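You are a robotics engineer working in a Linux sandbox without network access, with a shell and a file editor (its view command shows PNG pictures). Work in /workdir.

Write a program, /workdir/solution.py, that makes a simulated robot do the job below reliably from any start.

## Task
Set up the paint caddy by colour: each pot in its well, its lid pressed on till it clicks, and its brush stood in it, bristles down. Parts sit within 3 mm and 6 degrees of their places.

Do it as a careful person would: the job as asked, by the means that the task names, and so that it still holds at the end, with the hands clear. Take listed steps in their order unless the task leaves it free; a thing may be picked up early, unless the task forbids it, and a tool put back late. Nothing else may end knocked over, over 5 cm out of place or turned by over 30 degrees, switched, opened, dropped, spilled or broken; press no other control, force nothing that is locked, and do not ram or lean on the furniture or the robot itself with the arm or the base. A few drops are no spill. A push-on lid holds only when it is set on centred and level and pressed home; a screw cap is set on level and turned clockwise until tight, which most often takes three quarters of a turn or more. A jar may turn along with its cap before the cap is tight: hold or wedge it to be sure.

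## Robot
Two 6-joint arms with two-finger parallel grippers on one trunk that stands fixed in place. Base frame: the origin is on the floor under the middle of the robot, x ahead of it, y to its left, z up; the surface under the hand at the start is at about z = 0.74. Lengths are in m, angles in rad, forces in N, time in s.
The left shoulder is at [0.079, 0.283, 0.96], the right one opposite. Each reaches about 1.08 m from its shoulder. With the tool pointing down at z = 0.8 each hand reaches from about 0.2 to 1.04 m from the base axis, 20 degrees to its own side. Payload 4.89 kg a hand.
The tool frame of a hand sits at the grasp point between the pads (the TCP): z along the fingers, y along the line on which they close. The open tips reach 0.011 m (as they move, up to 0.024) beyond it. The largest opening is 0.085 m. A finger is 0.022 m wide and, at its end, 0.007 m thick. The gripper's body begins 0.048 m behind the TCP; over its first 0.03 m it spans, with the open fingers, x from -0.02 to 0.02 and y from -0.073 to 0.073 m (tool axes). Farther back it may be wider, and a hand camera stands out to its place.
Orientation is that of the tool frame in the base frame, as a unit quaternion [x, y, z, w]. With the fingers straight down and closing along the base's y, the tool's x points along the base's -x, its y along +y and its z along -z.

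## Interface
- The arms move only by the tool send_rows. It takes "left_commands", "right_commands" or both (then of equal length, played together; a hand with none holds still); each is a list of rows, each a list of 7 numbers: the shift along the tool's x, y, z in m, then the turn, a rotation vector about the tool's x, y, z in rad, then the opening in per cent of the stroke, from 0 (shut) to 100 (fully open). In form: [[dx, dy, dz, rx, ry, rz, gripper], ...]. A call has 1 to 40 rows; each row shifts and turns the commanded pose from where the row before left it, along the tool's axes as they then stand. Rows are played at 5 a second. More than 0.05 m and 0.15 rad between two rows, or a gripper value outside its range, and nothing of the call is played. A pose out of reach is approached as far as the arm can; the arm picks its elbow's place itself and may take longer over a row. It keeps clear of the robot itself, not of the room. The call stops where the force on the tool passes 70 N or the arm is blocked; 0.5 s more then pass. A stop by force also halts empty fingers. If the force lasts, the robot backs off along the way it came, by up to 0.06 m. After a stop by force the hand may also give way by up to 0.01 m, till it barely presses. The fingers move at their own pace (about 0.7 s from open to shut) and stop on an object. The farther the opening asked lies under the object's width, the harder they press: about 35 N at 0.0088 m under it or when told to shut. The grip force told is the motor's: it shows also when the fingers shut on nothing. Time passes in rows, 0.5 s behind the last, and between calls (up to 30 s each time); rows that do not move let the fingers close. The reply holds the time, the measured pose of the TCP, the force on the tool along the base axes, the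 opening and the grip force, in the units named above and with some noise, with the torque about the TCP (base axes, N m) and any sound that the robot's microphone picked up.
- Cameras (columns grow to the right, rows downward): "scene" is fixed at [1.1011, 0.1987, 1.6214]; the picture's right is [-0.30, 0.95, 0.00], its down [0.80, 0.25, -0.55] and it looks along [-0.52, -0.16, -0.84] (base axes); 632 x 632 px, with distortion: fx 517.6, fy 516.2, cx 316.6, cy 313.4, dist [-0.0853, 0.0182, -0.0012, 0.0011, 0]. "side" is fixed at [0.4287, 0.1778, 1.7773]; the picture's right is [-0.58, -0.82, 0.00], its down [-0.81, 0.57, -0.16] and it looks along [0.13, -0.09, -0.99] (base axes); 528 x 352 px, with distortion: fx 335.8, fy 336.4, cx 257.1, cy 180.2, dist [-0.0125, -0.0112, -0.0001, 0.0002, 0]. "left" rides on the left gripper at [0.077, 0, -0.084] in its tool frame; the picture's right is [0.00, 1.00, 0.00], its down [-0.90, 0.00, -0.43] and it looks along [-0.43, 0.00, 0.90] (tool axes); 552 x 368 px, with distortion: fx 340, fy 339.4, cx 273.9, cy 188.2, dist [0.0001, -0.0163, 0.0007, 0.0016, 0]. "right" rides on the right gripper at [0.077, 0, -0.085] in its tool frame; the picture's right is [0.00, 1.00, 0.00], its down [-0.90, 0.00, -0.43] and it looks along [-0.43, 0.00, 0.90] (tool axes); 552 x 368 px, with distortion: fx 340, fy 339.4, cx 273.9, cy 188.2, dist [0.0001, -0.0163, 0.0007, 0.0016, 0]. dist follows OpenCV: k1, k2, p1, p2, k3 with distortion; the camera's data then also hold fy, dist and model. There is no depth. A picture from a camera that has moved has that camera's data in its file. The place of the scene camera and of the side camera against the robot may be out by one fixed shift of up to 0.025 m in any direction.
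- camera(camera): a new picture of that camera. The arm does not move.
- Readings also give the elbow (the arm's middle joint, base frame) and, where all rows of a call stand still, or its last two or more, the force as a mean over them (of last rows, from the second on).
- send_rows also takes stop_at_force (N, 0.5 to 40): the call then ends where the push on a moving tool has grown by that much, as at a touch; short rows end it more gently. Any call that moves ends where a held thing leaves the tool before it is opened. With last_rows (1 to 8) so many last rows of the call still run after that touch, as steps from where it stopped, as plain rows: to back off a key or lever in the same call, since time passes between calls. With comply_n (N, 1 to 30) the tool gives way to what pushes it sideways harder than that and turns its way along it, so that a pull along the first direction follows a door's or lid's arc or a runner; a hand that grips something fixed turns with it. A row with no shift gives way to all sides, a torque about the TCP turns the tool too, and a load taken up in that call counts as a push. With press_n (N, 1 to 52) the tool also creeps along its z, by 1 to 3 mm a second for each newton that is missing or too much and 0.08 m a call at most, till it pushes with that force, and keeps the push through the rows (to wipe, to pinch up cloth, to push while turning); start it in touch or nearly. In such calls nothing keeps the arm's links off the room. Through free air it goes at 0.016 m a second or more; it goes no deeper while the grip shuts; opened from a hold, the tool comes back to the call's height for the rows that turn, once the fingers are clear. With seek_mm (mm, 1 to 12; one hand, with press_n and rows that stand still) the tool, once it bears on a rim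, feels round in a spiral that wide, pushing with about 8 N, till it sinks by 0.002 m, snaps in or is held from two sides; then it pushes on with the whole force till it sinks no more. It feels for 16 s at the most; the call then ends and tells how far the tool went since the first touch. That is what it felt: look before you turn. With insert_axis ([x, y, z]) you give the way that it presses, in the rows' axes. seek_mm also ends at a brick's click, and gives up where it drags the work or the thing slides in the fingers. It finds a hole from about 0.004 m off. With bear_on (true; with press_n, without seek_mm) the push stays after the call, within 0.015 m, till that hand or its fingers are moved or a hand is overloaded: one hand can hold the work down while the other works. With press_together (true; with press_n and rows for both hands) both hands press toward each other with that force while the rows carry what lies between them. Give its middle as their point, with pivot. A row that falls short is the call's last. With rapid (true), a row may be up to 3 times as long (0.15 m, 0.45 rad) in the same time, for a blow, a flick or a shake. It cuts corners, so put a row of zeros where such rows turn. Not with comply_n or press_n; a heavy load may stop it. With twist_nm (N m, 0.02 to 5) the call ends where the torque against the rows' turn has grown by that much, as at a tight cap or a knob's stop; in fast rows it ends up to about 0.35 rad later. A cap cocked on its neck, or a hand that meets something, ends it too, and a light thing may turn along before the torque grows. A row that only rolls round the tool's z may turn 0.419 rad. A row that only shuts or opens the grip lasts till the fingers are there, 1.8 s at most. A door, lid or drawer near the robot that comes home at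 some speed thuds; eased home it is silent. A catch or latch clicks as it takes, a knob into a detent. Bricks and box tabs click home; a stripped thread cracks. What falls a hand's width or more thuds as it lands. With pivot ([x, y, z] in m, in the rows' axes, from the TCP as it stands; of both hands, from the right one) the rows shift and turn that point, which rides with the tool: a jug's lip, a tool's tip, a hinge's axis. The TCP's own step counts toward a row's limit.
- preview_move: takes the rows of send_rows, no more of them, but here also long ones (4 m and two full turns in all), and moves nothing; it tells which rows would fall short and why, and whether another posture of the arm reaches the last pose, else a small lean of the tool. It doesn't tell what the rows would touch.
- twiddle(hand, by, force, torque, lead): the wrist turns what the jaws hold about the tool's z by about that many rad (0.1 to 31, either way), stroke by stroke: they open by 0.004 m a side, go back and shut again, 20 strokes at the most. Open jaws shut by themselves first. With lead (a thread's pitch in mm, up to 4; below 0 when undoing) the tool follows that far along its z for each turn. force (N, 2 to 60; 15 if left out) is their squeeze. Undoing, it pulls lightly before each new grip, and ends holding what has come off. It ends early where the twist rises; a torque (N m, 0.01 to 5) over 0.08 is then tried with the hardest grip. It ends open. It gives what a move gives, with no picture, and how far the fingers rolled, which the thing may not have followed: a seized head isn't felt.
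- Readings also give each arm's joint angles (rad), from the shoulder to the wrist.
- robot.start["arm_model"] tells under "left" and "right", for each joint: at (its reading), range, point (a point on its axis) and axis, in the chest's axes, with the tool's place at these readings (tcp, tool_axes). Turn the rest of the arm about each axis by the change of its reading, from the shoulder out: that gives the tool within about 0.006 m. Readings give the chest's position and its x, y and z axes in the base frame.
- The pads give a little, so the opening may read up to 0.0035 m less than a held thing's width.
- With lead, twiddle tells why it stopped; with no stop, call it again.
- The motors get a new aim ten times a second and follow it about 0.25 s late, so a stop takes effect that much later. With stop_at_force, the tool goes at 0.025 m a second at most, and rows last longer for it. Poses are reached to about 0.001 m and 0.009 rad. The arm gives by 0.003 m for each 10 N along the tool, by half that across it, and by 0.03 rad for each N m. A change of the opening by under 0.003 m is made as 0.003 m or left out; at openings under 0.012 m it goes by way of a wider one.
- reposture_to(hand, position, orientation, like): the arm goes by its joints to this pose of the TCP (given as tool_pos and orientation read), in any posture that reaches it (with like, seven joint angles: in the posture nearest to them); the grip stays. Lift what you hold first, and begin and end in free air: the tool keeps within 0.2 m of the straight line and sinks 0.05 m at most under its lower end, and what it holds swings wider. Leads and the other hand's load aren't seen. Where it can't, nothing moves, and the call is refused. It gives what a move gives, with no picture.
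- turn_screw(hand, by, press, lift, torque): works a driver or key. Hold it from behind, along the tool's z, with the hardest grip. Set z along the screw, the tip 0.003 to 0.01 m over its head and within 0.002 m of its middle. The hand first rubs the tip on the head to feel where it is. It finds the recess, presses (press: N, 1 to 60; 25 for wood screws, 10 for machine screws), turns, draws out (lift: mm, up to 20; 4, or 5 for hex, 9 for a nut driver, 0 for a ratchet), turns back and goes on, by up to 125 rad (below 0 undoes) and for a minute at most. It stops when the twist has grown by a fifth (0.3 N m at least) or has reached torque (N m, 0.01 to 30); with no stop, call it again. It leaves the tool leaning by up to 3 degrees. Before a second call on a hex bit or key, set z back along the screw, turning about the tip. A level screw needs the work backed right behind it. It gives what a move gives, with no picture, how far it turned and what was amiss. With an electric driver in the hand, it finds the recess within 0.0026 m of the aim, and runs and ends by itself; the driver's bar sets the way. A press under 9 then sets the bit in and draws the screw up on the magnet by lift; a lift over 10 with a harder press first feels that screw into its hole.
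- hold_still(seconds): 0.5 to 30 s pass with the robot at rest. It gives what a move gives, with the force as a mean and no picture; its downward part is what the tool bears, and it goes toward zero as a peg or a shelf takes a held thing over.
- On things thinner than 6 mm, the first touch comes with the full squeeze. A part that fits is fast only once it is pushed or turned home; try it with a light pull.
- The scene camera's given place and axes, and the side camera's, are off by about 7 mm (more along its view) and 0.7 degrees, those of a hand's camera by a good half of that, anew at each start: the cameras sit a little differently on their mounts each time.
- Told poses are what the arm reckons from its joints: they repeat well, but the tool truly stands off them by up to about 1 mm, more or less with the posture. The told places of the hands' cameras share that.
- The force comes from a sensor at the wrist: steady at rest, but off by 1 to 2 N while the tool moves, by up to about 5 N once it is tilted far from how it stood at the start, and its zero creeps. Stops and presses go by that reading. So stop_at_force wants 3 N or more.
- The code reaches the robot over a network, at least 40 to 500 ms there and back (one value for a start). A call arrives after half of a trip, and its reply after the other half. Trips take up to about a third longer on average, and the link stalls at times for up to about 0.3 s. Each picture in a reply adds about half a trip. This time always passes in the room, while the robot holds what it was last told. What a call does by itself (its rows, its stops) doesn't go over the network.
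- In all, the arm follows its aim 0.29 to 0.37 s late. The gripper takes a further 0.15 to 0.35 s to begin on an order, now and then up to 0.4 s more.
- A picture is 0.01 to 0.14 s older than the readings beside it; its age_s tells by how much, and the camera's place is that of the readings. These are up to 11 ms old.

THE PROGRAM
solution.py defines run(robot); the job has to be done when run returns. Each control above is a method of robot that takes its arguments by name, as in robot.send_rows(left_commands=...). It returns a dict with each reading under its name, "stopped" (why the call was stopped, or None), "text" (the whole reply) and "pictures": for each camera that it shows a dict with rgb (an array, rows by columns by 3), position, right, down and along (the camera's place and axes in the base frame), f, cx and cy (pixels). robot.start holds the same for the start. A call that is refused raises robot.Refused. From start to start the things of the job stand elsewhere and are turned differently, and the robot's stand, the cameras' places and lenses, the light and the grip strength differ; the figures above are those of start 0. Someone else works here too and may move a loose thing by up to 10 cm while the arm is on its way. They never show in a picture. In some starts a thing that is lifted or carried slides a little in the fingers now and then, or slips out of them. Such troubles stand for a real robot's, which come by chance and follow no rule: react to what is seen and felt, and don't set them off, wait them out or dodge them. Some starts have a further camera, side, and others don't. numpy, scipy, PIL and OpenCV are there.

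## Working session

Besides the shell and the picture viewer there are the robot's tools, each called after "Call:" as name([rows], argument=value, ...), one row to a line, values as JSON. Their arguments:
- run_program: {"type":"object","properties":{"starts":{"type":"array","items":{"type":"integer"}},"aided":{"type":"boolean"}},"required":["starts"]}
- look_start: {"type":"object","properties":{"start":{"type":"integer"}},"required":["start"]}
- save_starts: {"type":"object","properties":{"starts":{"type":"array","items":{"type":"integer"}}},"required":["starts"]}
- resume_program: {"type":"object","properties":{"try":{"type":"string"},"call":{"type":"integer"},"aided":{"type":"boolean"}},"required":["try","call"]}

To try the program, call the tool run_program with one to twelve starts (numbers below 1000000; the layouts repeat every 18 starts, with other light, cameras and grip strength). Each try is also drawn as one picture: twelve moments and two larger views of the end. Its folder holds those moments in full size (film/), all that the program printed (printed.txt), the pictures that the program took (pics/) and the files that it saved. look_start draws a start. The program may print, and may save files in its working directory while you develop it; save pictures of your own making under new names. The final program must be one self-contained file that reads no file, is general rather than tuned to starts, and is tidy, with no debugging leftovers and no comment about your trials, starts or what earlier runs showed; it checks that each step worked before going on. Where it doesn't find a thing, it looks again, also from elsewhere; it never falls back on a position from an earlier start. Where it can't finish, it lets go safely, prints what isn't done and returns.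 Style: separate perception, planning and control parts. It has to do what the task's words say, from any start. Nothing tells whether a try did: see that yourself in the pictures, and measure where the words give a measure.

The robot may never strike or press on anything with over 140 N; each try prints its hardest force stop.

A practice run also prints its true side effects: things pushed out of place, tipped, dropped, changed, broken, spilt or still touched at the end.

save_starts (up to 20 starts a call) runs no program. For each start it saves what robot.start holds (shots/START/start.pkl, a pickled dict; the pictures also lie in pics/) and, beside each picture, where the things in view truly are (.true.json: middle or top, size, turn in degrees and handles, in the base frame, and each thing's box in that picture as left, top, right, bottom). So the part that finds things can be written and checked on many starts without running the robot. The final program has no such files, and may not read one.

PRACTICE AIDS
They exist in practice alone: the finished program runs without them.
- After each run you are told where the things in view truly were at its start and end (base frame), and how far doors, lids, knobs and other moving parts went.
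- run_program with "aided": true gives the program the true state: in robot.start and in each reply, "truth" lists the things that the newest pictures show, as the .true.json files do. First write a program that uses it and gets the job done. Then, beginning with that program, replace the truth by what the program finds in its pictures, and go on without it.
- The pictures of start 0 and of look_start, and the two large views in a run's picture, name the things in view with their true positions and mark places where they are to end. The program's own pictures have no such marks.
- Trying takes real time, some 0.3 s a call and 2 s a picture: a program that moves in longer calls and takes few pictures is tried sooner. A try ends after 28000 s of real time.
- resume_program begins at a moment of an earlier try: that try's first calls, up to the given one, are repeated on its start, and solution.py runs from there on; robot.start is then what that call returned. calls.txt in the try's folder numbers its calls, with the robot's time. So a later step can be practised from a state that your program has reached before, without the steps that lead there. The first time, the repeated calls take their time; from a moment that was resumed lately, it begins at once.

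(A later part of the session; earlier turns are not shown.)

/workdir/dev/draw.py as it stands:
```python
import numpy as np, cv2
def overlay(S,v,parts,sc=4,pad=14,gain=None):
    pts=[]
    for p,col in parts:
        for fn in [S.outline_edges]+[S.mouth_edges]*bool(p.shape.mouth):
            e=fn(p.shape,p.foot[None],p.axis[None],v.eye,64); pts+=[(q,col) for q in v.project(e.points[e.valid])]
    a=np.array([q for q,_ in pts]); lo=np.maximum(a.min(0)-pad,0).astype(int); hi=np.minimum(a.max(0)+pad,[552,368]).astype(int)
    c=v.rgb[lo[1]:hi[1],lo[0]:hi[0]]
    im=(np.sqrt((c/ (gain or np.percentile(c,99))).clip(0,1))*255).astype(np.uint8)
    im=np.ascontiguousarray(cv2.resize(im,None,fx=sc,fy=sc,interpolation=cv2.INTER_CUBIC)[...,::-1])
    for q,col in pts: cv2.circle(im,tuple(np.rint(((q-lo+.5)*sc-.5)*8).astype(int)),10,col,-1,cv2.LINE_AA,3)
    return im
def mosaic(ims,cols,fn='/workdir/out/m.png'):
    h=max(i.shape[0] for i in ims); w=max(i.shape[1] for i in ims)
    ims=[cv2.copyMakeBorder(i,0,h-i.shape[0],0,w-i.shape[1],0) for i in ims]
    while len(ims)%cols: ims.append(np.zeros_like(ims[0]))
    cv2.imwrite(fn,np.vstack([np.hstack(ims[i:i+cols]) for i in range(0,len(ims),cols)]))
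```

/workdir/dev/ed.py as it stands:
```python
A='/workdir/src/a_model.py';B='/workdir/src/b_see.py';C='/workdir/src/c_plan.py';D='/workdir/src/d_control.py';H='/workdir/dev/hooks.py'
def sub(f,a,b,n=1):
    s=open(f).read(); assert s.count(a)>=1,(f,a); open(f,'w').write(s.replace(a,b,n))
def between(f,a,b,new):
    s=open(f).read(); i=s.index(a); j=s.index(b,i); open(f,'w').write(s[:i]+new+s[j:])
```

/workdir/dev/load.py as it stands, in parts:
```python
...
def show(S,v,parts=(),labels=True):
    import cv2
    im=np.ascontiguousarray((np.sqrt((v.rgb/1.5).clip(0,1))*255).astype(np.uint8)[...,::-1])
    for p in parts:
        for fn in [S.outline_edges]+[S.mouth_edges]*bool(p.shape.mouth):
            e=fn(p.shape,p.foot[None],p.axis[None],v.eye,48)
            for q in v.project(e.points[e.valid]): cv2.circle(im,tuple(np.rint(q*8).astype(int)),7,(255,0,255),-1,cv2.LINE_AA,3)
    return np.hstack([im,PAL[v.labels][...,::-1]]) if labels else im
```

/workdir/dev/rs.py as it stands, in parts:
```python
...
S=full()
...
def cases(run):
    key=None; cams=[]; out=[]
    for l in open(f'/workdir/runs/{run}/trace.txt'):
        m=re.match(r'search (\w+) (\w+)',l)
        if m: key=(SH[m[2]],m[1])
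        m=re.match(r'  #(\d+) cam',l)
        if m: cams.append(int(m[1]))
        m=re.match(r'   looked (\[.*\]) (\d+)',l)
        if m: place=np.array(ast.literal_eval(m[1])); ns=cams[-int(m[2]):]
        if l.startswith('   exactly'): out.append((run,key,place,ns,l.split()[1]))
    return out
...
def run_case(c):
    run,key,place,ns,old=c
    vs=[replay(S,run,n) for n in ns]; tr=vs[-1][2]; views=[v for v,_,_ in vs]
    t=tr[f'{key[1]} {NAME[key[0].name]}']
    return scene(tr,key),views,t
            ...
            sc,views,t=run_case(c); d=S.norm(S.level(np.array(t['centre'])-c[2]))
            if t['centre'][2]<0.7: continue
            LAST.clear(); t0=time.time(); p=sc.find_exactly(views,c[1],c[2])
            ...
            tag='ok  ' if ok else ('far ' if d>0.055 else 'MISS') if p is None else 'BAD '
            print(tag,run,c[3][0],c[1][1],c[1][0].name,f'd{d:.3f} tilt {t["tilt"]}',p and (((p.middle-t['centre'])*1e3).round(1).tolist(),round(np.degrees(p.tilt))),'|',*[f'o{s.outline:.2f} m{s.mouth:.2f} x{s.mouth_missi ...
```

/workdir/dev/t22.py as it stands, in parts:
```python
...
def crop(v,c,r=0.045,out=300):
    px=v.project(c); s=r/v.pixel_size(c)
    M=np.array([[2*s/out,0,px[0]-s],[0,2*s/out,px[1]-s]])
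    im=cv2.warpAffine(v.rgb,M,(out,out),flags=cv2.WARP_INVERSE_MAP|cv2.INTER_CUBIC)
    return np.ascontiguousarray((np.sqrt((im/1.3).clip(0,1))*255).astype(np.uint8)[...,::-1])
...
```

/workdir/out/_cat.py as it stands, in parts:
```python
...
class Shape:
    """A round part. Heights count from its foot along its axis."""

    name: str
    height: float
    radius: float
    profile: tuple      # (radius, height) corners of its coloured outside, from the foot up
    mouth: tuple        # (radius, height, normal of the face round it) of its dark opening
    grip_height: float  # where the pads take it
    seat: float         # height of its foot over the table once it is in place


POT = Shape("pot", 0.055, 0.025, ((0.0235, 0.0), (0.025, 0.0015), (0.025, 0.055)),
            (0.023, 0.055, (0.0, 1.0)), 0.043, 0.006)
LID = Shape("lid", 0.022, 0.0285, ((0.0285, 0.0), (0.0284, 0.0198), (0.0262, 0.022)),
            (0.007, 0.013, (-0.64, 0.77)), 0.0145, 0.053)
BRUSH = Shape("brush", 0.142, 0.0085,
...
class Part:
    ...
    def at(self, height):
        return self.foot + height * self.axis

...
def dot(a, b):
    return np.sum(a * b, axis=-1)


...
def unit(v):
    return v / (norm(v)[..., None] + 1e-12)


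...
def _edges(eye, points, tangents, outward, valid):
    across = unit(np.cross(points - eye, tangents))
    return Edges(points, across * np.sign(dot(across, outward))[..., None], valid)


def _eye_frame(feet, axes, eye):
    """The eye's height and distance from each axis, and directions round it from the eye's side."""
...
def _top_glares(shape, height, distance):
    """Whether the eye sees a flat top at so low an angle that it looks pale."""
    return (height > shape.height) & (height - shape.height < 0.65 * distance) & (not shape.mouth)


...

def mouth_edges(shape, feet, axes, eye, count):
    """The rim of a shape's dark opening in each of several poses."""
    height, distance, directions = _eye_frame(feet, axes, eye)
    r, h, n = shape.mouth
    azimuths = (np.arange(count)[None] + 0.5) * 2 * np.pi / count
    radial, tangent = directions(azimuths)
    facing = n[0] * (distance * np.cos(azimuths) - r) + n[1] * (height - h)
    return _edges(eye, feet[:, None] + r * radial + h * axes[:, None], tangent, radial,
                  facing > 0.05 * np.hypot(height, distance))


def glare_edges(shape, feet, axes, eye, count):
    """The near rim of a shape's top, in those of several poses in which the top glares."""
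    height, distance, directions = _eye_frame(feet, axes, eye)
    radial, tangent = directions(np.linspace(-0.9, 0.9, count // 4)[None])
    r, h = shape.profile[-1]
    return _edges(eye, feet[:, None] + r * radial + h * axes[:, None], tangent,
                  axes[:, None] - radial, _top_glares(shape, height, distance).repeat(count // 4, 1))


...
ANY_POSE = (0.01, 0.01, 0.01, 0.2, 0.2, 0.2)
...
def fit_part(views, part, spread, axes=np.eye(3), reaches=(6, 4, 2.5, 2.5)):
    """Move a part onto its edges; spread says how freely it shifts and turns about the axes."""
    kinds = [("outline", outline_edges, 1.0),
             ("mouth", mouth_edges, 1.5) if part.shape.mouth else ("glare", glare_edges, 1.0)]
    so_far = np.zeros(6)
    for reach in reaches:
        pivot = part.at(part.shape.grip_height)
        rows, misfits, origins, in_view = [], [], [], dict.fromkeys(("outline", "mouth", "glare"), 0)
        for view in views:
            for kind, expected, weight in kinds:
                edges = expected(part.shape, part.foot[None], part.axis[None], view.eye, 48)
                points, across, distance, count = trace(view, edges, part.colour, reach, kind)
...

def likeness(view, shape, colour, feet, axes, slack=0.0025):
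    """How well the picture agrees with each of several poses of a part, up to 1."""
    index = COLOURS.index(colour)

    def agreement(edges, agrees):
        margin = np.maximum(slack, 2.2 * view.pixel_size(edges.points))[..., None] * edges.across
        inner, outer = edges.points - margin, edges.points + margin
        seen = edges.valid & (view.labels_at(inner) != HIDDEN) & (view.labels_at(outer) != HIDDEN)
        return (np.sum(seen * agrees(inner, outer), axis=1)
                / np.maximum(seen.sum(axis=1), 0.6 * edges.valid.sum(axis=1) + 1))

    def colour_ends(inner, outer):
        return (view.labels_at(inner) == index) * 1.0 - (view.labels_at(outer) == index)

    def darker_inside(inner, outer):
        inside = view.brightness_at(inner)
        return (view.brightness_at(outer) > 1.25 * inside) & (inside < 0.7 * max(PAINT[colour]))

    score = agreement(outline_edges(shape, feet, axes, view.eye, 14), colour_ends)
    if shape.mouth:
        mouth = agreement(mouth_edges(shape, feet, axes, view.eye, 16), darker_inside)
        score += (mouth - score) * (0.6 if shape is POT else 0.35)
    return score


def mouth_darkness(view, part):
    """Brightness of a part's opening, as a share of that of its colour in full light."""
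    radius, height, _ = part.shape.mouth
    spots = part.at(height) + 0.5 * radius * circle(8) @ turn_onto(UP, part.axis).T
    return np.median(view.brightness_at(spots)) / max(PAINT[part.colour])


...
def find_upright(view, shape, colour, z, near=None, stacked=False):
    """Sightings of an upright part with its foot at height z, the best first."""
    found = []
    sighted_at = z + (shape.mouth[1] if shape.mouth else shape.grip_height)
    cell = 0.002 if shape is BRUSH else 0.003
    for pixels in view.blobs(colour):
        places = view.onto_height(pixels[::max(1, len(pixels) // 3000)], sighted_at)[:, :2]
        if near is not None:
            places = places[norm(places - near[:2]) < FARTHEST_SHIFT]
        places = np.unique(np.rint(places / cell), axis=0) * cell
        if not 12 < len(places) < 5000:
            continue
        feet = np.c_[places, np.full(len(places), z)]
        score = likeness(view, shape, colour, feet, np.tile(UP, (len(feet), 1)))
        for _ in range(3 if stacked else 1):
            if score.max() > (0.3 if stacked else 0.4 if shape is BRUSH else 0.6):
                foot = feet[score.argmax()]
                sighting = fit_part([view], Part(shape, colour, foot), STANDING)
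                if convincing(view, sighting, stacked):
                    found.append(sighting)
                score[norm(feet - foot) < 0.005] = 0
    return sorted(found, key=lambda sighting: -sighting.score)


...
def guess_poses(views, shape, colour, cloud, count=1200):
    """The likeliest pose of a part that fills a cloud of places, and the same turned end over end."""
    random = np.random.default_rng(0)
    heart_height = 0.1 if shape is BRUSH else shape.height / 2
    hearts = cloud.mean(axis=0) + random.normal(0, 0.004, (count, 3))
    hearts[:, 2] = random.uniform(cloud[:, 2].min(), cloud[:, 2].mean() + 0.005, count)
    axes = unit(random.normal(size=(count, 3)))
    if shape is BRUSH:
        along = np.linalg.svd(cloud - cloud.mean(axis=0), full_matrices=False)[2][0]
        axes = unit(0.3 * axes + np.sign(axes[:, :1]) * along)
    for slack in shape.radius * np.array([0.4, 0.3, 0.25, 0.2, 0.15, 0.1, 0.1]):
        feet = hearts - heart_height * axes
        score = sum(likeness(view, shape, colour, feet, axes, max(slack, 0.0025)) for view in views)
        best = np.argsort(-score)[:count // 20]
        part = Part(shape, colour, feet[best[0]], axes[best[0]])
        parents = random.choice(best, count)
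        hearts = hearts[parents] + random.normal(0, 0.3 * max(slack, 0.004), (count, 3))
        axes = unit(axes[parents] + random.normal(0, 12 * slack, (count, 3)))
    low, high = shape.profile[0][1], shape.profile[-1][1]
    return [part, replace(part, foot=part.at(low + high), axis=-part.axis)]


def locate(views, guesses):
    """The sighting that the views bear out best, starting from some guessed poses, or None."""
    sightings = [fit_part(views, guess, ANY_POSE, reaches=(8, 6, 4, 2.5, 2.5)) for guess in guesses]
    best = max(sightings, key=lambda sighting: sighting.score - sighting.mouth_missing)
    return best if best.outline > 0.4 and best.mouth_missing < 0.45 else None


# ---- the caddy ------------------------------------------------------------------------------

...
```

```bash
cd /workdir/dev; cat > e1.py <<'E'
from ed import *
sub(A,"    mouth: tuple        # (radius, height, normal of the face round it) of its dark opening","    mouths: tuple       # (radius, height, normal of the face round it) of each dark opening")
sub(A,"            (0.023, 0.055, (0.0, 1.0)), 0.043, 0.006)","            ((0.023, 0.055, (0.0, 1.0)),), 0.043, 0.006)")
sub(A,"            (0.007, 0.013, (-0.64, 0.77)), 0.0145, 0.053)","            ((0.007, 0.013, (-0.64, 0.77)), (0.007, 0.0005, (0.0, -1.0)), (0.0257, 0.0, (0.0, -1.0))),\n            0.0145, 0.053)")
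sub(B,"& (not shape.mouth)","& (not shape.mouths)")
between(B,"def mouth_edges(","def glare_edges(",'''def mouth_edges(shape, feet, axes, eye, count):
    """The rims of a shape's dark openings in each of several poses."""
    height, distance, directions = _eye_frame(feet, axes, eye)
    azimuths = (np.arange(count)[None] + 0.5) * 2 * np.pi / count
    radial, tangent = directions(azimuths)
    pieces = []
    for r, h, n in shape.mouths:
        facing = n[0] * (distance * np.cos(azimuths) - r) + n[1] * (height - h)
        pieces.append((feet[:, None] + r * radial + h * axes[:, None], tangent, radial,
                       facing > 0.05 * np.hypot(height, distance)))
    return _edges(eye, *(np.concatenate(column, axis=1) for column in zip(*pieces)))


''')
sub(B,"if part.shape.mouth else","if part.shape.mouths else")
sub(B,"    if shape.mouth:\n","    if shape.mouths:\n")
sub(B,"radius, height, _ = part.shape.mouth\n","radius, height, _ = part.shape.mouths[0]\n")
sub(B,"(shape.mouth[1] if shape.mouth else","(shape.mouths[0][1] if shape.mouths else")
sub('load.py',"p.shape.mouth)","p.shape.mouths)"); sub('draw.py',"p.shape.mouth)","p.shape.mouths)")
sub('rs.py',"key=None; cams=[]","key=None; place=None; cams=[]"); sub('rs.py',"if l.startswith('   exactly'):","if l.startswith('   exactly') and place is not None:")
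E
python e1.py; grep -n "\.mouth\b" ../src/*.py; (python rs.py lid 017_start3 017_start8 > ../out/a.txt &  python rs.py lid 017_start5 017_start6 016_start3 016_start8 015_start14 > ../out/b.txt; wait); cat ../out/a.txt ../out/b.txt | cut -c1-200
```

```text
../src/b_see.py:342:        return self.outline + self.mouth
../src/b_see.py:415:    return part.shape is BRUSH or (sighting.mouth > 0.68 and mouth_darkness(view, part) < 0.5)
../src/b_see.py:789:                and (sighting.outline > 0.5 if goal.shape is BRUSH else sighting.mouth > 0.55))
ok   017_start3 628 red lid d0.036 tilt 0 ([0.4, 1.5, 0.0], 1) | o0.94 m0.92 x0.08 t1; o0.95 m0.22 x0.78 t179; 1.4s
far  017_start3 688 orange lid d0.072 tilt 0 None | 0.3s
ok   017_start3 700 orange lid d0.002 tilt 0 ([0.1, 1.1, 0.2], 0) | o0.98 m0.96 x0.04 t0; o0.87 m0.19 x0.81 t171; 1.2s
ok   017_start3 757 yellow lid d0.035 tilt 0 ([0.3, 1.2, -0.0], 0) | o0.98 m1.00 x0.00 t0; o1.00 m0.29 x0.71 t178; 1.4s
far  017_start3 822 green lid d0.147 tilt 180 None | o0.29 m0.14 x0.86 t20; 0.1s
ok   017_start3 836 green lid d0.003 tilt 180 ([0.0, -1.0, -0.2], 179) | o0.28 m0.91 x0.09 t4; o0.83 m0.88 x0.12 t179; 1.3s
ok   017_start3 875 green lid d0.001 tilt 180 ([-0.2, -0.9, 0.0], 179) | o0.30 m0.87 x0.13 t7; o0.83 m0.89 x0.11 t179; 1.1s
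far  017_start3 887 green lid d0.108 tilt 180 None | o0.28 m0.05 x0.95 t28; 0.1s
ok   017_start3 899 green lid d0.002 tilt 180 ([-0.1, -1.1, -0.1], 179) | o0.27 m0.90 x0.10 t3; o0.81 m0.86 x0.14 t179; 1.1s
ok   017_start3 938 green lid d0.002 tilt 180 ([-0.0, -1.0, -0.3], 179) | o0.28 m0.92 x0.08 t3; o0.81 m0.89 x0.11 t179; 1.2s
far  017_start3 950 green lid d0.108 tilt 180 None | o0.28 m0.10 x0.90 t13; 0.4s
ok   017_start3 963 green lid d0.003 tilt 180 ([-0.1, -0.9, 0.0], 179) | o0.31 m0.91 x0.09 t3; o0.86 m0.86 x0.14 t179; 1.7s
MISS 017_start3 992 green lid d0.001 tilt 90 None | o0.97 m0.53 x0.47 t90; o0.79 m0.22 x0.78 t91; 1.7s
MISS 017_start3 1030 green lid d0.002 tilt 90 None | o0.97 m0.49 x0.51 t90; o0.86 m0.19 x0.81 t91; 1.2s
far  017_start3 1042 green lid d0.336 tilt 90 None | o0.25 m0.13 x0.87 t14; 0.1s
MISS 017_start3 1054 green lid d0.020 tilt 90 None | o0.98 m0.50 x0.50 t90; o0.82 m0.18 x0.82 t91; 1.1s
far  017_start3 1083 blue lid d0.094 tilt 122 None | o0.13 m0.18 x0.82 t72; 0.1s
ok   017_start3 1095 blue lid d0.011 tilt 122 ([0.7, 1.6, 0.7], 122) | o0.76 m0.26 x0.74 t61; o0.97 m0.82 x0.18 t122; 1.2s
ok   017_start3 1124 blue lid d0.004 tilt 180 ([0.7, 1.0, -0.2], 180) | o0.41 m0.90 x0.10 t4; o0.94 m0.82 x0.18 t180; 1.0s
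ok   017_start3 1171 blue lid d0.003 tilt 180 ([0.1, 1.0, -0.6], 180) | o0.44 m0.90 x0.10 t4; o0.95 m0.84 x0.16 t180; 1.0s
MISS 017_start3 1201 blue lid d0.004 tilt 90 None | o0.98 m0.55 x0.45 t90; o0.88 m0.26 x0.74 t90; 1.0s
MISS 017_start3 1241 blue lid d0.001 tilt 90 None | o0.97 m0.53 x0.47 t90; o0.90 m0.27 x0.73 t90; 1.0s
MISS 017_start3 1253 blue lid d0.009 tilt 90 None | o0.95 m0.52 x0.48 t90; o0.90 m0.28 x0.72 t89; 1.0s
far  017_start3 1265 blue lid d0.209 tilt 90 None | o0.20 m0.07 x0.93 t16; 0.1s
MISS 017_start3 1277 blue lid d0.018 tilt 90 None | o0.97 m0.54 x0.46 t90; o0.91 m0.26 x0.74 t89; 1.0s
MISS 017_start3 1316 blue lid d0.002 tilt 90 None | o0.96 m0.52 x0.48 t90; o0.90 m0.27 x0.73 t90; 1.0s
MISS 017_start3 1328 blue lid d0.008 tilt 90 None | o0.93 m0.27 x0.73 t90; o0.95 m0.53 x0.47 t90; 1.0s
far  017_start3 1340 blue lid d0.209 tilt 90 None | o0.19 m0.06 x0.94 t7; 0.1s
ok   017_start3 1352 blue lid d0.019 tilt 90 ([0.8, 1.0, 0.7], 90) | o0.97 m0.56 x0.44 t90; o0.92 m0.26 x0.74 t90; 1.0s
MISS 017_start3 1600 green lid d0.000 tilt 90 None | o0.97 m0.50 x0.50 t90; o0.77 m0.21 x0.79 t91; 1.0s
MISS 017_start3 1612 green lid d0.008 tilt 90 None | o0.95 m0.55 x0.45 t90; o0.86 m0.14 x0.86 t91; 1.0s
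far  017_start3 1624 green lid d0.339 tilt 90 None | o0.30 m0.13 x0.87 t18; 0.1s
MISS 017_start3 1636 green lid d0.022 tilt 90 None | o0.96 m0.54 x0.46 t90; o0.78 m0.22 x0.78 t91; 1.0s
MISS 017_start3 1676 green lid d0.002 tilt 90 None | o0.96 m0.47 x0.53 t90; o0.80 m0.21 x0.79 t91; 1.0s
far  017_start3 1689 green lid d0.339 tilt 90 None | o0.30 m0.10 x0.90 t25; 0.1s
MISS 017_start3 1701 green lid d0.022 tilt 90 None | o0.97 m0.55 x0.45 t90; o0.79 m0.16 x0.84 t91; 1.0s
far  017_start5 640 green lid d0.078 tilt 180 None | o0.29 m0.05 x0.95 t14; 0.2s
ok   017_start5 651 green lid d0.003 tilt 180 ([-0.9, 0.2, -0.8], 180) | o0.61 m0.47 x0.53 t13; o0.83 m0.86 x0.14 t180; 1.1s
MISS 017_start5 680 green lid d0.003 tilt 90 None | o0.93 m0.49 x0.51 t90; o0.89 m0.32 x0.68 t90; 1.4s
MISS 017_start5 718 green lid d0.001 tilt 90 None | o0.92 m0.49 x0.51 t90; o0.90 m0.32 x0.68 t90; 1.2s
MISS 017_start5 730 green lid d0.007 tilt 90 None | o0.86 m0.30 x0.70 t90; o0.94 m0.46 x0.54 t90; 1.3s
far  017_start5 742 green lid d0.316 tilt 90 None | o0.39 m0.03 x0.97 t16; 0.1s
MISS 017_start5 781 green lid d0.001 tilt 90 None | o0.90 m0.33 x0.67 t90; o0.97 m0.51 x0.49 t90; 1.2s
MISS 017_start5 793 green lid d0.012 tilt 90 None | o0.94 m0.45 x0.55 t91; o0.88 m0.28 x0.72 t90; 1.4s
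far  017_start5 805 green lid d0.316 tilt 90 None | o0.36 m0.03 x0.97 t10; 0.2s
ok   017_start5 835 yellow lid d0.006 tilt 0 ([1.9, 0.9, 0.1], 1) | o0.22 m0.13 x0.87 t23; o0.68 m1.00 x0.00 t1; o0.15 m0.61 x0.39 t179; 1.2s
ok   017_start5 889 red lid d0.006 tilt 44 ([2.3, 0.5, 0.4], 44) | o0.21 m0.08 x0.92 t23; o0.84 m0.96 x0.04 t44; o0.91 m0.23 x0.77 t137; 1.1s
far  017_start6 542 yellow lid d0.147 tilt 180 None | o0.06 m0.17 x0.83 t6; 0.1s
ok   017_start6 557 yellow lid d0.010 tilt 180 ([1.2, -0.6, -0.1], 180) | o0.49 m1.00 x0.00 t0; o0.98 m0.99 x0.01 t180; 1.1s
ok   017_start6 594 yellow lid d0.004 tilt 180 ([2.1, -0.5, -0.2], 180) | o0.50 m0.97 x0.03 t1; o0.99 m0.98 x0.02 t180; 1.1s
ok   017_start6 646 yellow lid d0.002 tilt 180 ([0.3, -0.9, -0.1], 180) | o0.50 m1.00 x0.00 t1; o1.00 m0.98 x0.02 t180; 1.1s
ok   017_start6 693 yellow lid d0.008 tilt 180 ([1.3, -0.8, -0.0], 180) | o0.49 m0.99 x0.01 t2; o0.98 m0.99 x0.01 t180; 1.2s
ok   017_start6 748 yellow lid d0.001 tilt 180 ([1.5, -0.7, 0.0], 179) | o0.49 m0.99 x0.01 t0; o0.94 m0.97 x0.03 t179; 1.2s
far  017_start6 803 blue lid d0.165 tilt 180 None | 0.1s
ok   017_start6 816 blue lid d0.034 tilt 180 ([-0.8, 0.8, 0.2], 179) | o0.56 m0.77 x0.23 t13; o0.89 m0.89 x0.11 t179; 1.1s
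```

```bash
cd /workdir/dev; cat > e1.py <<'E'
from ed import *
sub(B,"return best if best.outline > 0.4 and best.mouth_missing < 0.45 else None","return best if best.outline > 0.4 + 0.6 * max(best.mouth_missing - 0.2, 0) else None")
E
python e1.py; (python rs.py pot,brush 017_start3 017_start8  017_start6 > ../out/a.txt &  python rs.py pot,brush 017_start5 016_start3 016_start8  > ../out/b.txt; wait); cat ../out/a.txt ../out/b.txt | cut -c1-200
```

```text
far  017_start3 112 red pot d0.088 tilt 0 None | o0.24 m0.23 x0.77 t8; 0.6s
ok   017_start3 124 red pot d0.002 tilt 0 ([0.8, 1.5, 0.4], 1) | o0.78 m0.89 x0.11 t1; o0.75 m0.00 x0.00 t179; 1.1s
far  017_start3 179 yellow pot d0.101 tilt 0 None | o0.11 m0.33 x0.67 t8; o0.05 m0.22 x0.78 t4; o0.16 m0.00 x0.00 t169; 1.0s
ok   017_start3 191 yellow pot d0.002 tilt 0 ([-0.2, 0.9, 0.5], 0) | o0.84 m0.96 x0.04 t0; o0.82 m0.00 x0.00 t179; 0.8s
ok   017_start3 238 blue pot d0.026 tilt 0 ([0.3, 1.3, 0.6], 1) | o0.20 m0.09 x0.91 t8; o0.88 m0.58 x0.42 t1; o0.89 m0.00 x0.00 t180; 0.9s
ok   017_start3 284 orange pot d0.053 tilt 90 ([0.9, 0.8, -0.6], 90) | o0.15 m0.39 x0.61 t10; o0.84 m0.73 x0.27 t90; o0.80 m0.00 x0.00 t91; 0.9s
far  017_start3 348 orange pot d0.685 tilt 90 None | o0.10 m0.27 x0.73 t22; o0.22 m0.00 x0.00 t175; 0.9s
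far  017_start3 395 orange pot d0.683 tilt 90 None | o0.08 m0.27 x0.73 t24; o0.23 m0.00 x0.00 t152; 0.8s
ok   017_start3 410 orange pot d0.006 tilt 90 ([0.0, 0.7, -1.0], 90) | o0.93 m1.00 x0.00 t90; o0.89 m0.23 x0.77 t92; 0.9s
far  017_start3 471 orange pot d0.679 tilt 0 None | o0.18 m0.27 x0.73 t11; o0.18 m0.00 x0.00 t169; 1.0s
ok   017_start3 484 orange pot d0.017 tilt 0 ([0.2, 1.8, 0.4], 0) | o0.85 m0.88 x0.12 t0; o0.87 m0.00 x0.00 t180; 1.0s
far  017_start3 536 green pot d0.148 tilt 90 None | 0.2s
ok   017_start3 548 green pot d0.003 tilt 90 ([-0.5, -0.0, -0.6], 89) | o0.79 m0.73 x0.27 t89; o0.72 m0.67 x0.33 t95; 0.9s
ok   017_start3 575 green pot d0.001 tilt 0 ([-0.5, -0.8, 0.3], 1) | o0.58 m0.64 x0.36 t1; o0.60 m0.00 x0.00 t179; 1.0s
ok   017_start3 1380 red brush d0.016 tilt 88 ([-0.7, 1.9, -0.2], 91) | o0.96 m0.00 x0.00 t91; o0.51 m0.00 x0.00 t93; 0.8s
ok   017_start3 1448 orange brush d0.009 tilt 89 ([0.7, 2.2, 0.1], 89) | o0.08 m0.00 x0.00 t6; o0.99 m0.00 x0.00 t89; o0.69 m0.00 x0.00 t83; 1.1s
ok   017_start3 1504 yellow brush d0.004 tilt 0 ([0.3, 0.9, -0.0], 0) | o0.93 m0.00 x0.00 t0; o0.49 m0.00 x0.00 t178; 0.8s
far  017_start3 1545 yellow brush d0.219 tilt 0 None | o0.00 m0.00 x0.00 t15; 0.2s
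far  017_start8 86 red pot d0.078 tilt 90 None | 0.2s
ok   017_start8 98 red pot d0.003 tilt 90 ([-0.4, -0.9, -0.1], 89) | o0.80 m0.22 x0.78 t91; o0.89 m0.75 x0.25 t89; 0.9s
ok   017_start6 85 red pot d0.023 tilt 39 ([-0.8, 1.0, 0.6], 39) | o0.25 m0.15 x0.85 t8; o0.72 m0.85 x0.15 t39; o0.88 m0.00 x0.00 t142; 1.1s
far  017_start6 219 yellow pot d0.082 tilt 0 None | 0.2s
ok   017_start6 231 yellow pot d0.008 tilt 0 ([-0.1, 1.0, 1.0], 0) | o0.88 m0.98 x0.02 t0; o0.87 m0.00 x0.00 t179; 1.1s
ok   017_start6 283 blue pot d0.004 tilt 0 ([1.7, -0.2, 1.1], 1) | o0.20 m0.14 x0.86 t5; o0.88 m0.85 x0.15 t1; o0.89 m0.00 x0.00 t179; 1.2s
far  017_start6 334 orange pot d0.145 tilt 90 None | o0.17 m0.37 x0.63 t8; 0.2s
ok   017_start6 346 orange pot d0.017 tilt 90 ([-0.4, 1.3, 0.1], 90) | o0.90 m0.83 x0.17 t90; o0.86 m0.23 x0.77 t91; 1.1s
far  017_start6 480 green pot d0.109 tilt 0 None | o0.29 m0.08 x0.92 t3; 0.3s
ok   017_start6 492 green pot d0.001 tilt 0 ([-1.0, 1.3, 1.0], 1) | o0.51 m0.83 x0.17 t1; o0.57 m0.00 x0.00 t180; 0.9s
far  017_start5 85 blue pot d0.093 tilt 90 None | 0.5s
MISS 017_start5 97 blue pot d0.004 tilt 90 None | o0.21 m0.39 x0.61 t71; o0.19 m0.56 x0.44 t108; 0.9s
MISS 017_start5 135 blue pot d0.003 tilt 90 None | o0.20 m0.51 x0.49 t79; o0.21 m0.64 x0.36 t109; 1.0s
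MISS 017_start5 147 blue pot d0.003 tilt 90 None | o0.19 m0.35 x0.65 t71; o0.19 m0.00 x0.00 t117; 0.9s
far  017_start5 159 blue pot d0.264 tilt 90 None | o0.25 m0.14 x0.86 t8; 0.1s
MISS 017_start5 199 blue pot d0.005 tilt 90 None | o0.22 m0.25 x0.75 t63; o0.25 m0.78 x0.22 t108; 0.9s
ok   017_start5 211 blue pot d0.011 tilt 90 ([2.8, 0.8, -1.0], 89) | o0.81 m0.48 x0.52 t90; o0.86 m0.60 x0.40 t89; 1.1s
far  017_start5 301 yellow pot d0.056 tilt 0 None | o0.14 m0.43 x0.57 t6; o0.09 m0.28 x0.72 t15; o0.12 m0.00 x0.00 t166; 0.8s
ok   017_start5 313 yellow pot d0.007 tilt 0 ([-0.7, -0.1, 0.4], 0) | o0.58 m0.98 x0.02 t0; o0.57 m0.00 x0.00 t179; 0.9s
ok   017_start5 360 red pot d0.006 tilt 0 ([1.2, 1.2, 0.5], 1) | o0.21 m0.19 x0.81 t7; o0.76 m0.84 x0.16 t1; o0.81 m0.00 x0.00 t179; 1.0s
far  017_start5 405 green pot d0.094 tilt 0 None | 0.2s
ok   017_start5 417 green pot d0.005 tilt 0 ([-0.2, 0.8, 0.6], 1) | o0.51 m0.82 x0.18 t1; o0.55 m0.00 x0.00 t179; 1.0s
ok   017_start5 443 green pot d0.033 tilt 0 ([-1.1, 0.2, -0.2], 2) | o0.20 m0.23 x0.77 t12; o0.75 m0.69 x0.31 t2; o0.76 m0.00 x0.00 t179; 1.1s
far  017_start5 493 orange pot d0.071 tilt 90 None | o0.13 m0.19 x0.81 t6; 0.5s
ok   017_start5 504 orange pot d0.003 tilt 90 ([2.0, 0.1, -0.5], 89) | o0.87 m0.23 x0.77 t90; o0.91 m0.00 x0.00 t89; 1.0s
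far  017_start5 943 yellow brush d0.268 tilt 88 None | o0.08 m0.00 x0.00 t25; 0.5s
ok   017_start5 955 yellow brush d0.058 tilt 88 ([0.1, -1.5, 0.6], 92) | o0.93 m0.00 x0.00 t92; o0.55 m0.00 x0.00 t92; 1.2s
ok   017_start5 985 yellow brush d0.006 tilt 88 ([0.9, 0.7, -0.0], 89) | o0.95 m0.00 x0.00 t89; o0.51 m0.00 x0.00 t93; 0.8s
far  017_start5 1075 red brush d0.155 tilt 88 None | 0.2s
ok   017_start5 1087 red brush d0.048 tilt 88 ([1.5, 1.4, -0.9], 88) | o0.99 m0.00 x0.00 t88; o0.64 m0.00 x0.00 t91; 0.8s
ok   016_start3 433 yellow pot d0.052 tilt 0 ([-0.1, 1.0, 0.5], 0) | o0.17 m0.17 x0.83 t4; o0.72 m0.99 x0.01 t0; o0.75 m0.00 x0.00 t179; 1.0s
far  016_start3 478 blue pot d0.100 tilt 90 None | 0.3s
ok   016_start3 490 blue pot d0.004 tilt 90 ([0.6, 1.7, -0.5], 89) | o0.88 m0.81 x0.19 t89; o0.83 m0.29 x0.71 t91; 1.0s
far  016_start8 113 yellow pot d0.121 tilt 90 None | 0.3s
ok   016_start8 125 yellow pot d0.002 tilt 90 ([0.1, -0.4, 0.7], 90) | o0.94 m0.85 x0.15 t90; o0.89 m0.34 x0.66 t89; 1.0s
ok   016_start8 138 yellow pot d0.000 tilt 90 ([0.0, -0.4, 0.5], 90) | o0.90 m0.90 x0.10 t90; o0.86 m0.39 x0.61 t89; 1.0s
ok   016_start8 151 yellow pot d0.000 tilt 90 ([0.1, -0.4, 0.2], 90) | o0.91 m0.79 x0.21 t90; o0.89 m0.23 x0.77 t90; 1.3s
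ok   016_start8 164 yellow pot d0.000 tilt 90 ([0.3, -0.3, 0.0], 90) | o0.93 m0.77 x0.23 t90; o0.89 m0.28 x0.72 t89; 1.0s
ok   016_start8 177 yellow pot d0.000 tilt 90 ([0.3, -0.4, 0.1], 89) | o0.91 m0.77 x0.23 t89; o0.86 m0.31 x0.69 t90; 0.8s
ok   016_start8 190 yellow pot d0.000 tilt 90 ([0.2, -0.3, 0.4], 90) | o0.92 m0.92 x0.08 t90; o0.90 m0.29 x0.71 t90; 0.9s
ok   016_start8 203 yellow pot d0.000 tilt 90 ([0.1, -0.5, 0.6], 90) | o0.92 m0.90 x0.10 t90; o0.88 m0.38 x0.62 t89; 0.9s
ok   016_start8 216 yellow pot d0.000 tilt 90 ([0.2, -0.5, 0.2], 90) | o0.94 m0.92 x0.08 t90; o0.88 m0.30 x0.70 t90; 0.8s
far  016_start8 291 green pot d0.071 tilt 90 None | o0.23 m0.15 x0.85 t10; 0.2s
ok   016_start8 303 green pot d0.000 tilt 90 ([1.0, -0.3, -0.4], 87) | o0.75 m0.57 x0.23 t87; o0.82 m0.48 x0.52 t94; 0.9s
```

```bash
cd /workdir/dev; cat > t23.py <<'E'
from rs import *; from t22 import crop
ims=[]
for run,n0 in [('017_start5',97),('017_start5',211),('017_start3',548),('016_start8',303)]:
    c=[c for c in cases(run) if c[3][0]==n0][0]
    sc,views,t=run_case(c)
    for v in views: ims.append(crop(v,np.array(t['centre']),0.055,280))
mosaic(ims,4)
E
python t23.py
```

```text
(no output)
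```

View /workdir/out/m.png

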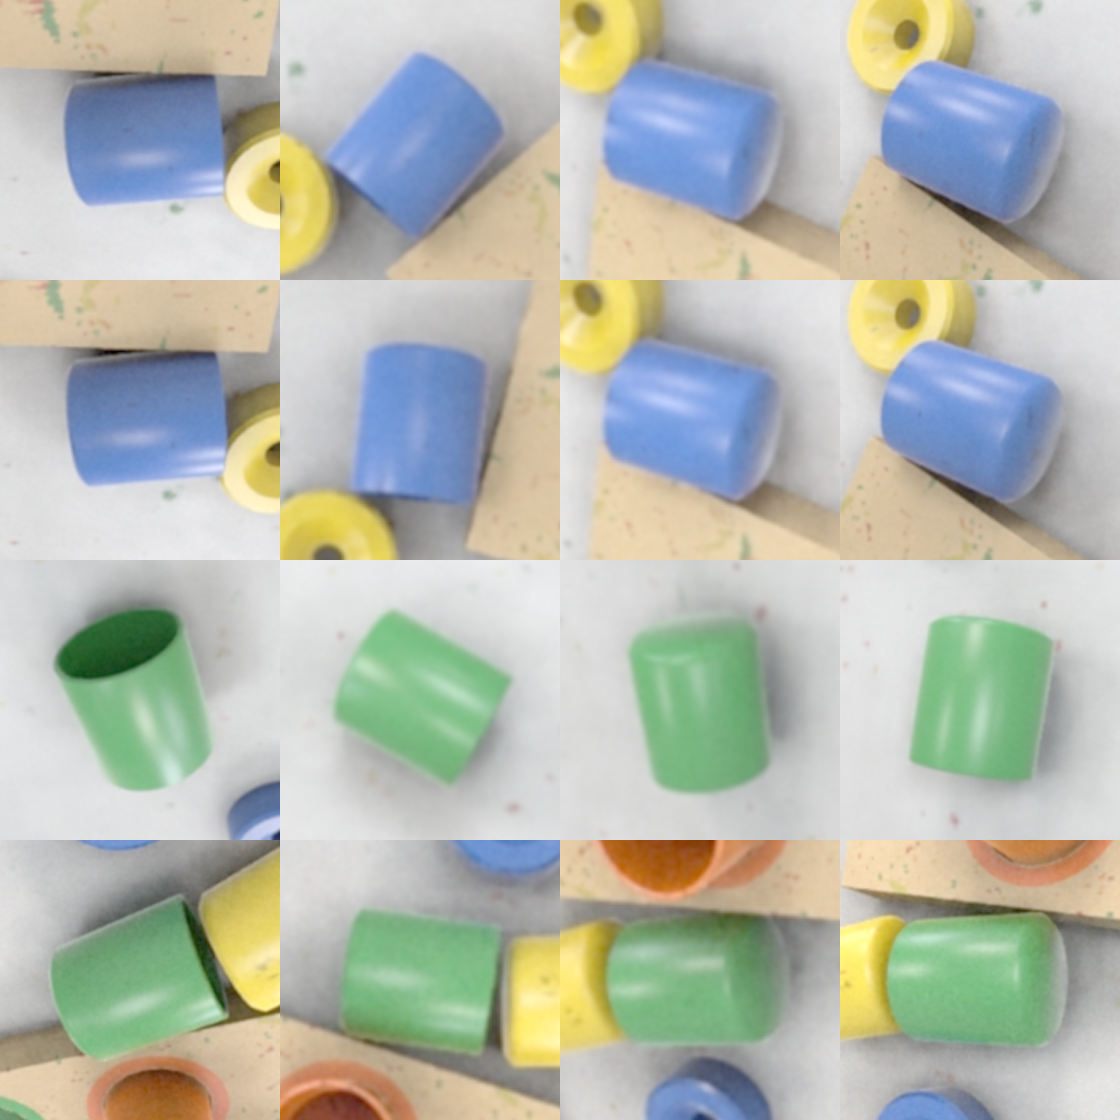

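```bash
cd /workdir/dev; cat > e1.py <<'E'
from ed import *
sub(B,'''def likeness(view, shape, colour, feet, axes, slack=0.0025):
    """How well the picture agrees with each of several poses of a part, up to 1."""''','''def likeness(view, shape, colour, feet, axes, slack=0.0025, mouths=True):
    """How well the picture agrees with each of several poses of a part, up to 1."""''')
sub(B,"    if shape.mouths:\n","    if mouths and shape.mouths:\n")
sub(B,'''        score = sum(likeness(view, shape, colour, feet, axes, max(slack, 0.0025)) for view in views)
''','''        score = sum(likeness(view, shape, colour, feet, axes, max(slack, 0.0025), mouths=False)
                    for view in views)
''')
between(B,"def locate(","# ---- the caddy",'''def doubt(views, sighting):
    """How much speaks against a sighting: rims that don't show, or a pot's mouth that isn't dark."""
    part = sighting.part
    facing = [view for view in views if dot(unit(view.eye - part.at(part.shape.height)), part.axis) > 0.12]
    bright = [mouth_darkness(view, part) > 0.45 for view in facing if part.shape is POT]
    return sighting.mouth_missing + (np.mean(bright) if bright else 0)


def locate(views, guesses):
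    """The sighting that the views bear out best, starting from some guessed poses, or None."""
    sightings = [fit_part(views, guess, ANY_POSE, reaches=(8, 6, 4, 2.5, 2.5)) for guess in guesses]
    best = max(sightings, key=lambda sighting: sighting.score - doubt(views, sighting))
    return best if best.outline > 0.4 + 0.6 * max(best.mouth_missing - 0.2, 0) else None


''')
sub('rs.py',"t{np.degrees(s.part.tilt):.0f};","t{np.degrees(s.part.tilt):.0f} {[round(float(S.mouth_darkness(v,s.part)),2) for v in views if c[1][0] is S.POT and S.dot(S.unit(v.eye-s.part.at(.055)),s.part.axis)>.12]};")
sub('rs.py',"LAST[-4:]","LAST[-2:]")
sub('rs.py',"            if t['centre'][2]<0.7: continue","            if t['centre'][2]<0.7 or (d>0.07 and 'far' not in want): continue")
E
python e1.py; (python rs.py pot,brush,lid 017_start3 017_start8  017_start6 > ../out/a.txt &  python rs.py pot,brush,lid 017_start5 016_start3 016_start8  > ../out/b.txt; wait); cat ../out/a.txt ../out/b.txt | grep -v -E "^ok.*(lid|brush)"| cut -c1-200; grep -c ^ok ../out/a.txt ../out/b.txt
```

```text
BAD  017_start3 124 red pot d0.002 tilt 0 ([4.2, -9.7, 6.1], 132) | o0.57 m0.00 x0.00 t132 []; o0.51 m0.37 x0.63 t46 [0.2, 0.24, 0.4, 0.32]; 0.9s
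ok   017_start3 191 yellow pot d0.002 tilt 0 ([-0.2, 0.9, 0.5], 0) | o0.85 m0.00 x0.00 t179 []; o0.84 m0.96 x0.04 t0 [0.32, 0.28, 0.44, 0.41]; 0.7s
ok   017_start3 238 blue pot d0.026 tilt 0 ([0.3, 1.3, 0.6], 1) | o0.89 m0.59 x0.41 t1 [0.22, 0.19, 0.36, 0.27]; o0.90 m0.00 x0.00 t179 []; 0.9s
ok   017_start3 284 orange pot d0.053 tilt 90 ([0.9, 0.8, -0.6], 90) | o0.84 m0.73 x0.27 t90 []; o0.80 m0.00 x0.00 t91 []; 1.1s
ok   017_start3 410 orange pot d0.006 tilt 90 ([0.0, 0.7, -1.0], 90) | o0.89 m0.23 x0.77 t92 [0.53]; o0.93 m1.00 x0.00 t90 [0.56]; 1.0s
ok   017_start3 484 orange pot d0.017 tilt 0 ([0.2, 1.9, 0.4], 0) | o0.85 m0.86 x0.14 t0 [0.29, 0.27, 0.44, 0.39]; o0.88 m0.00 x0.00 t180 []; 0.7s
ok   017_start3 548 green pot d0.003 tilt 90 ([-0.5, -0.0, -0.6], 89) | o0.72 m0.67 x0.33 t95 [0.91]; o0.79 m0.73 x0.27 t89 [0.26]; 0.7s
ok   017_start3 575 green pot d0.001 tilt 0 ([-0.6, -0.8, 0.3], 1) | o0.61 m0.00 x0.00 t179 []; o0.56 m0.62 x0.38 t1 [0.19, 0.22, 0.27, 0.29]; 0.8s
ok   017_start8 98 red pot d0.003 tilt 90 ([-0.4, -0.9, -0.1], 89) | o0.89 m0.75 x0.25 t89 []; o0.75 m0.47 x0.53 t94 [0.78]; 0.6s
ok   017_start6 85 red pot d0.023 tilt 39 ([-0.8, 1.0, 0.6], 39) | o0.72 m0.85 x0.15 t39 [0.31, 0.29, 0.44, 0.53]; o0.89 m0.00 x0.00 t142 []; 0.7s
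ok   017_start6 231 yellow pot d0.008 tilt 0 ([-0.1, 1.0, 1.1], 0) | o0.87 m0.00 x0.00 t179 []; o0.88 m0.98 x0.02 t0 [0.3, 0.3, 0.34, 0.37]; 0.7s
ok   017_start6 283 blue pot d0.004 tilt 0 ([1.7, -0.2, 1.1], 1) | o0.88 m0.85 x0.15 t1 [0.24, 0.2, 0.32, 0.29]; o0.89 m0.00 x0.00 t179 []; 0.7s
ok   017_start6 346 orange pot d0.017 tilt 90 ([-0.4, 1.3, 0.2], 90) | o0.90 m0.81 x0.19 t90 [0.34]; o0.86 m0.23 x0.77 t91 [0.94]; 0.7s
ok   017_start6 492 green pot d0.001 tilt 0 ([-1.0, 1.3, 1.0], 1) | o0.57 m0.00 x0.00 t180 []; o0.52 m0.82 x0.18 t1 [0.19, 0.19, 0.29, 0.35]; 0.7s
ok   017_start5 97 blue pot d0.004 tilt 90 ([3.0, 0.8, -1.2], 90) | o0.74 m0.67 x0.33 t93 [0.65, 0.56]; o0.81 m0.00 x0.00 t90 []; 0.8s
ok   017_start5 135 blue pot d0.003 tilt 90 ([2.8, 0.8, -1.1], 90) | o0.73 m0.52 x0.48 t92 [0.65, 0.57]; o0.84 m0.77 x0.23 t90 []; 1.1s
ok   017_start5 147 blue pot d0.003 tilt 90 ([2.7, 0.6, -1.0], 90) | o0.69 m0.57 x0.43 t91 [0.64, 0.56]; o0.83 m0.00 x0.00 t90 []; 1.1s
ok   017_start5 199 blue pot d0.005 tilt 90 ([2.8, 0.6, -1.1], 89) | o0.75 m0.53 x0.47 t92 [0.65, 0.57]; o0.81 m0.68 x0.32 t89 []; 0.8s
ok   017_start5 211 blue pot d0.011 tilt 90 ([2.8, 0.8, -1.0], 89) | o0.86 m0.56 x0.44 t89 []; o0.82 m0.46 x0.54 t91 [0.64, 0.55]; 1.0s
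far  017_start5 301 yellow pot d0.056 tilt 0 None | o0.24 m0.00 x0.00 t119 []; o0.21 m0.20 x0.80 t57 [0.61, 0.77, 0.85]; 0.8s
ok   017_start5 313 yellow pot d0.007 tilt 0 ([-0.7, -0.1, 0.5], 0) | o0.53 m0.00 x0.00 t179 []; o0.59 m0.98 x0.02 t0 [0.31, 0.3, 0.38, 0.37]; 0.9s
ok   017_start5 360 red pot d0.006 tilt 0 ([1.2, 1.2, 0.5], 1) | o0.81 m0.00 x0.00 t179 []; o0.75 m0.86 x0.14 t1 [0.25, 0.24, 0.42, 0.33]; 0.8s
ok   017_start5 417 green pot d0.005 tilt 0 ([-0.2, 0.7, 0.6], 1) | o0.52 m0.81 x0.19 t1 [0.19, 0.18, 0.29, 0.31]; o0.53 m0.00 x0.00 t179 []; 1.1s
ok   017_start5 443 green pot d0.033 tilt 0 ([-1.1, 0.2, -0.2], 2) | o0.48 m0.00 x0.00 t168 []; o0.73 m0.72 x0.28 t2 [0.17, 0.24, 0.27, 0.27]; 0.8s
ok   017_start5 504 orange pot d0.003 tilt 90 ([2.0, 0.1, -0.5], 89) | o0.90 m0.00 x0.00 t89 []; o0.87 m0.23 x0.77 t90 [0.79, 0.68]; 0.8s
ok   016_start3 433 yellow pot d0.052 tilt 0 ([-0.1, 1.0, 0.5], 0) | o0.72 m0.99 x0.01 t0 [0.24, 0.31, 0.44, 0.35]; o0.41 m0.00 x0.00 t165 []; 1.0s
ok   016_start3 490 blue pot d0.004 tilt 90 ([0.6, 1.7, -0.4], 89) | o0.88 m0.79 x0.21 t89 [0.19]; o0.82 m0.29 x0.71 t91 [0.93]; 0.8s
ok   016_start8 125 yellow pot d0.002 tilt 90 ([0.0, -0.4, 0.7], 90) | o0.93 m0.83 x0.17 t90 [0.41]; o0.89 m0.33 x0.67 t89 [0.69, 0.87]; 0.8s
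ok   016_start8 138 yellow pot d0.000 tilt 90 ([0.0, -0.4, 0.5], 90) | o0.86 m0.41 x0.59 t89 [0.68, 0.85]; o0.90 m0.88 x0.12 t90 [0.42]; 1.3s
ok   016_start8 151 yellow pot d0.000 tilt 90 ([0.1, -0.4, 0.2], 90) | o0.88 m0.23 x0.78 t90 [0.65, 0.85]; o0.92 m0.79 x0.21 t90 [0.43]; 0.9s
ok   016_start8 164 yellow pot d0.000 tilt 90 ([0.3, -0.3, 0.0], 89) | o0.93 m0.77 x0.23 t89 [0.43]; o0.90 m0.28 x0.72 t89 [0.67, 0.86]; 1.0s
ok   016_start8 177 yellow pot d0.000 tilt 90 ([0.3, -0.4, 0.1], 89) | o0.92 m0.77 x0.23 t89 [0.43]; o0.86 m0.35 x0.65 t90 [0.67, 0.85]; 1.2s
ok   016_start8 190 yellow pot d0.000 tilt 90 ([0.2, -0.3, 0.4], 90) | o0.90 m0.29 x0.71 t90 [0.67, 0.84]; o0.92 m0.96 x0.04 t90 [0.42]; 1.0s
ok   016_start8 203 yellow pot d0.000 tilt 90 ([0.1, -0.5, 0.6], 90) | o0.92 m0.90 x0.10 t90 [0.43]; o0.88 m0.36 x0.64 t89 [0.68, 0.88]; 1.3s
ok   016_start8 216 yellow pot d0.000 tilt 90 ([0.2, -0.5, 0.2], 90) | o0.88 m0.30 x0.70 t90 [0.66, 0.85]; o0.94 m0.92 x0.08 t90 [0.43]; 1.2s
ok   016_start8 303 green pot d0.000 tilt 90 ([1.1, -0.3, 0.2], 87) | o0.81 m0.47 x0.53 t94 [0.6, 0.79]; o0.78 m0.57 x0.23 t87 [0.17]; 1.2s
../out/a.txt:48
../out/b.txt:32
```

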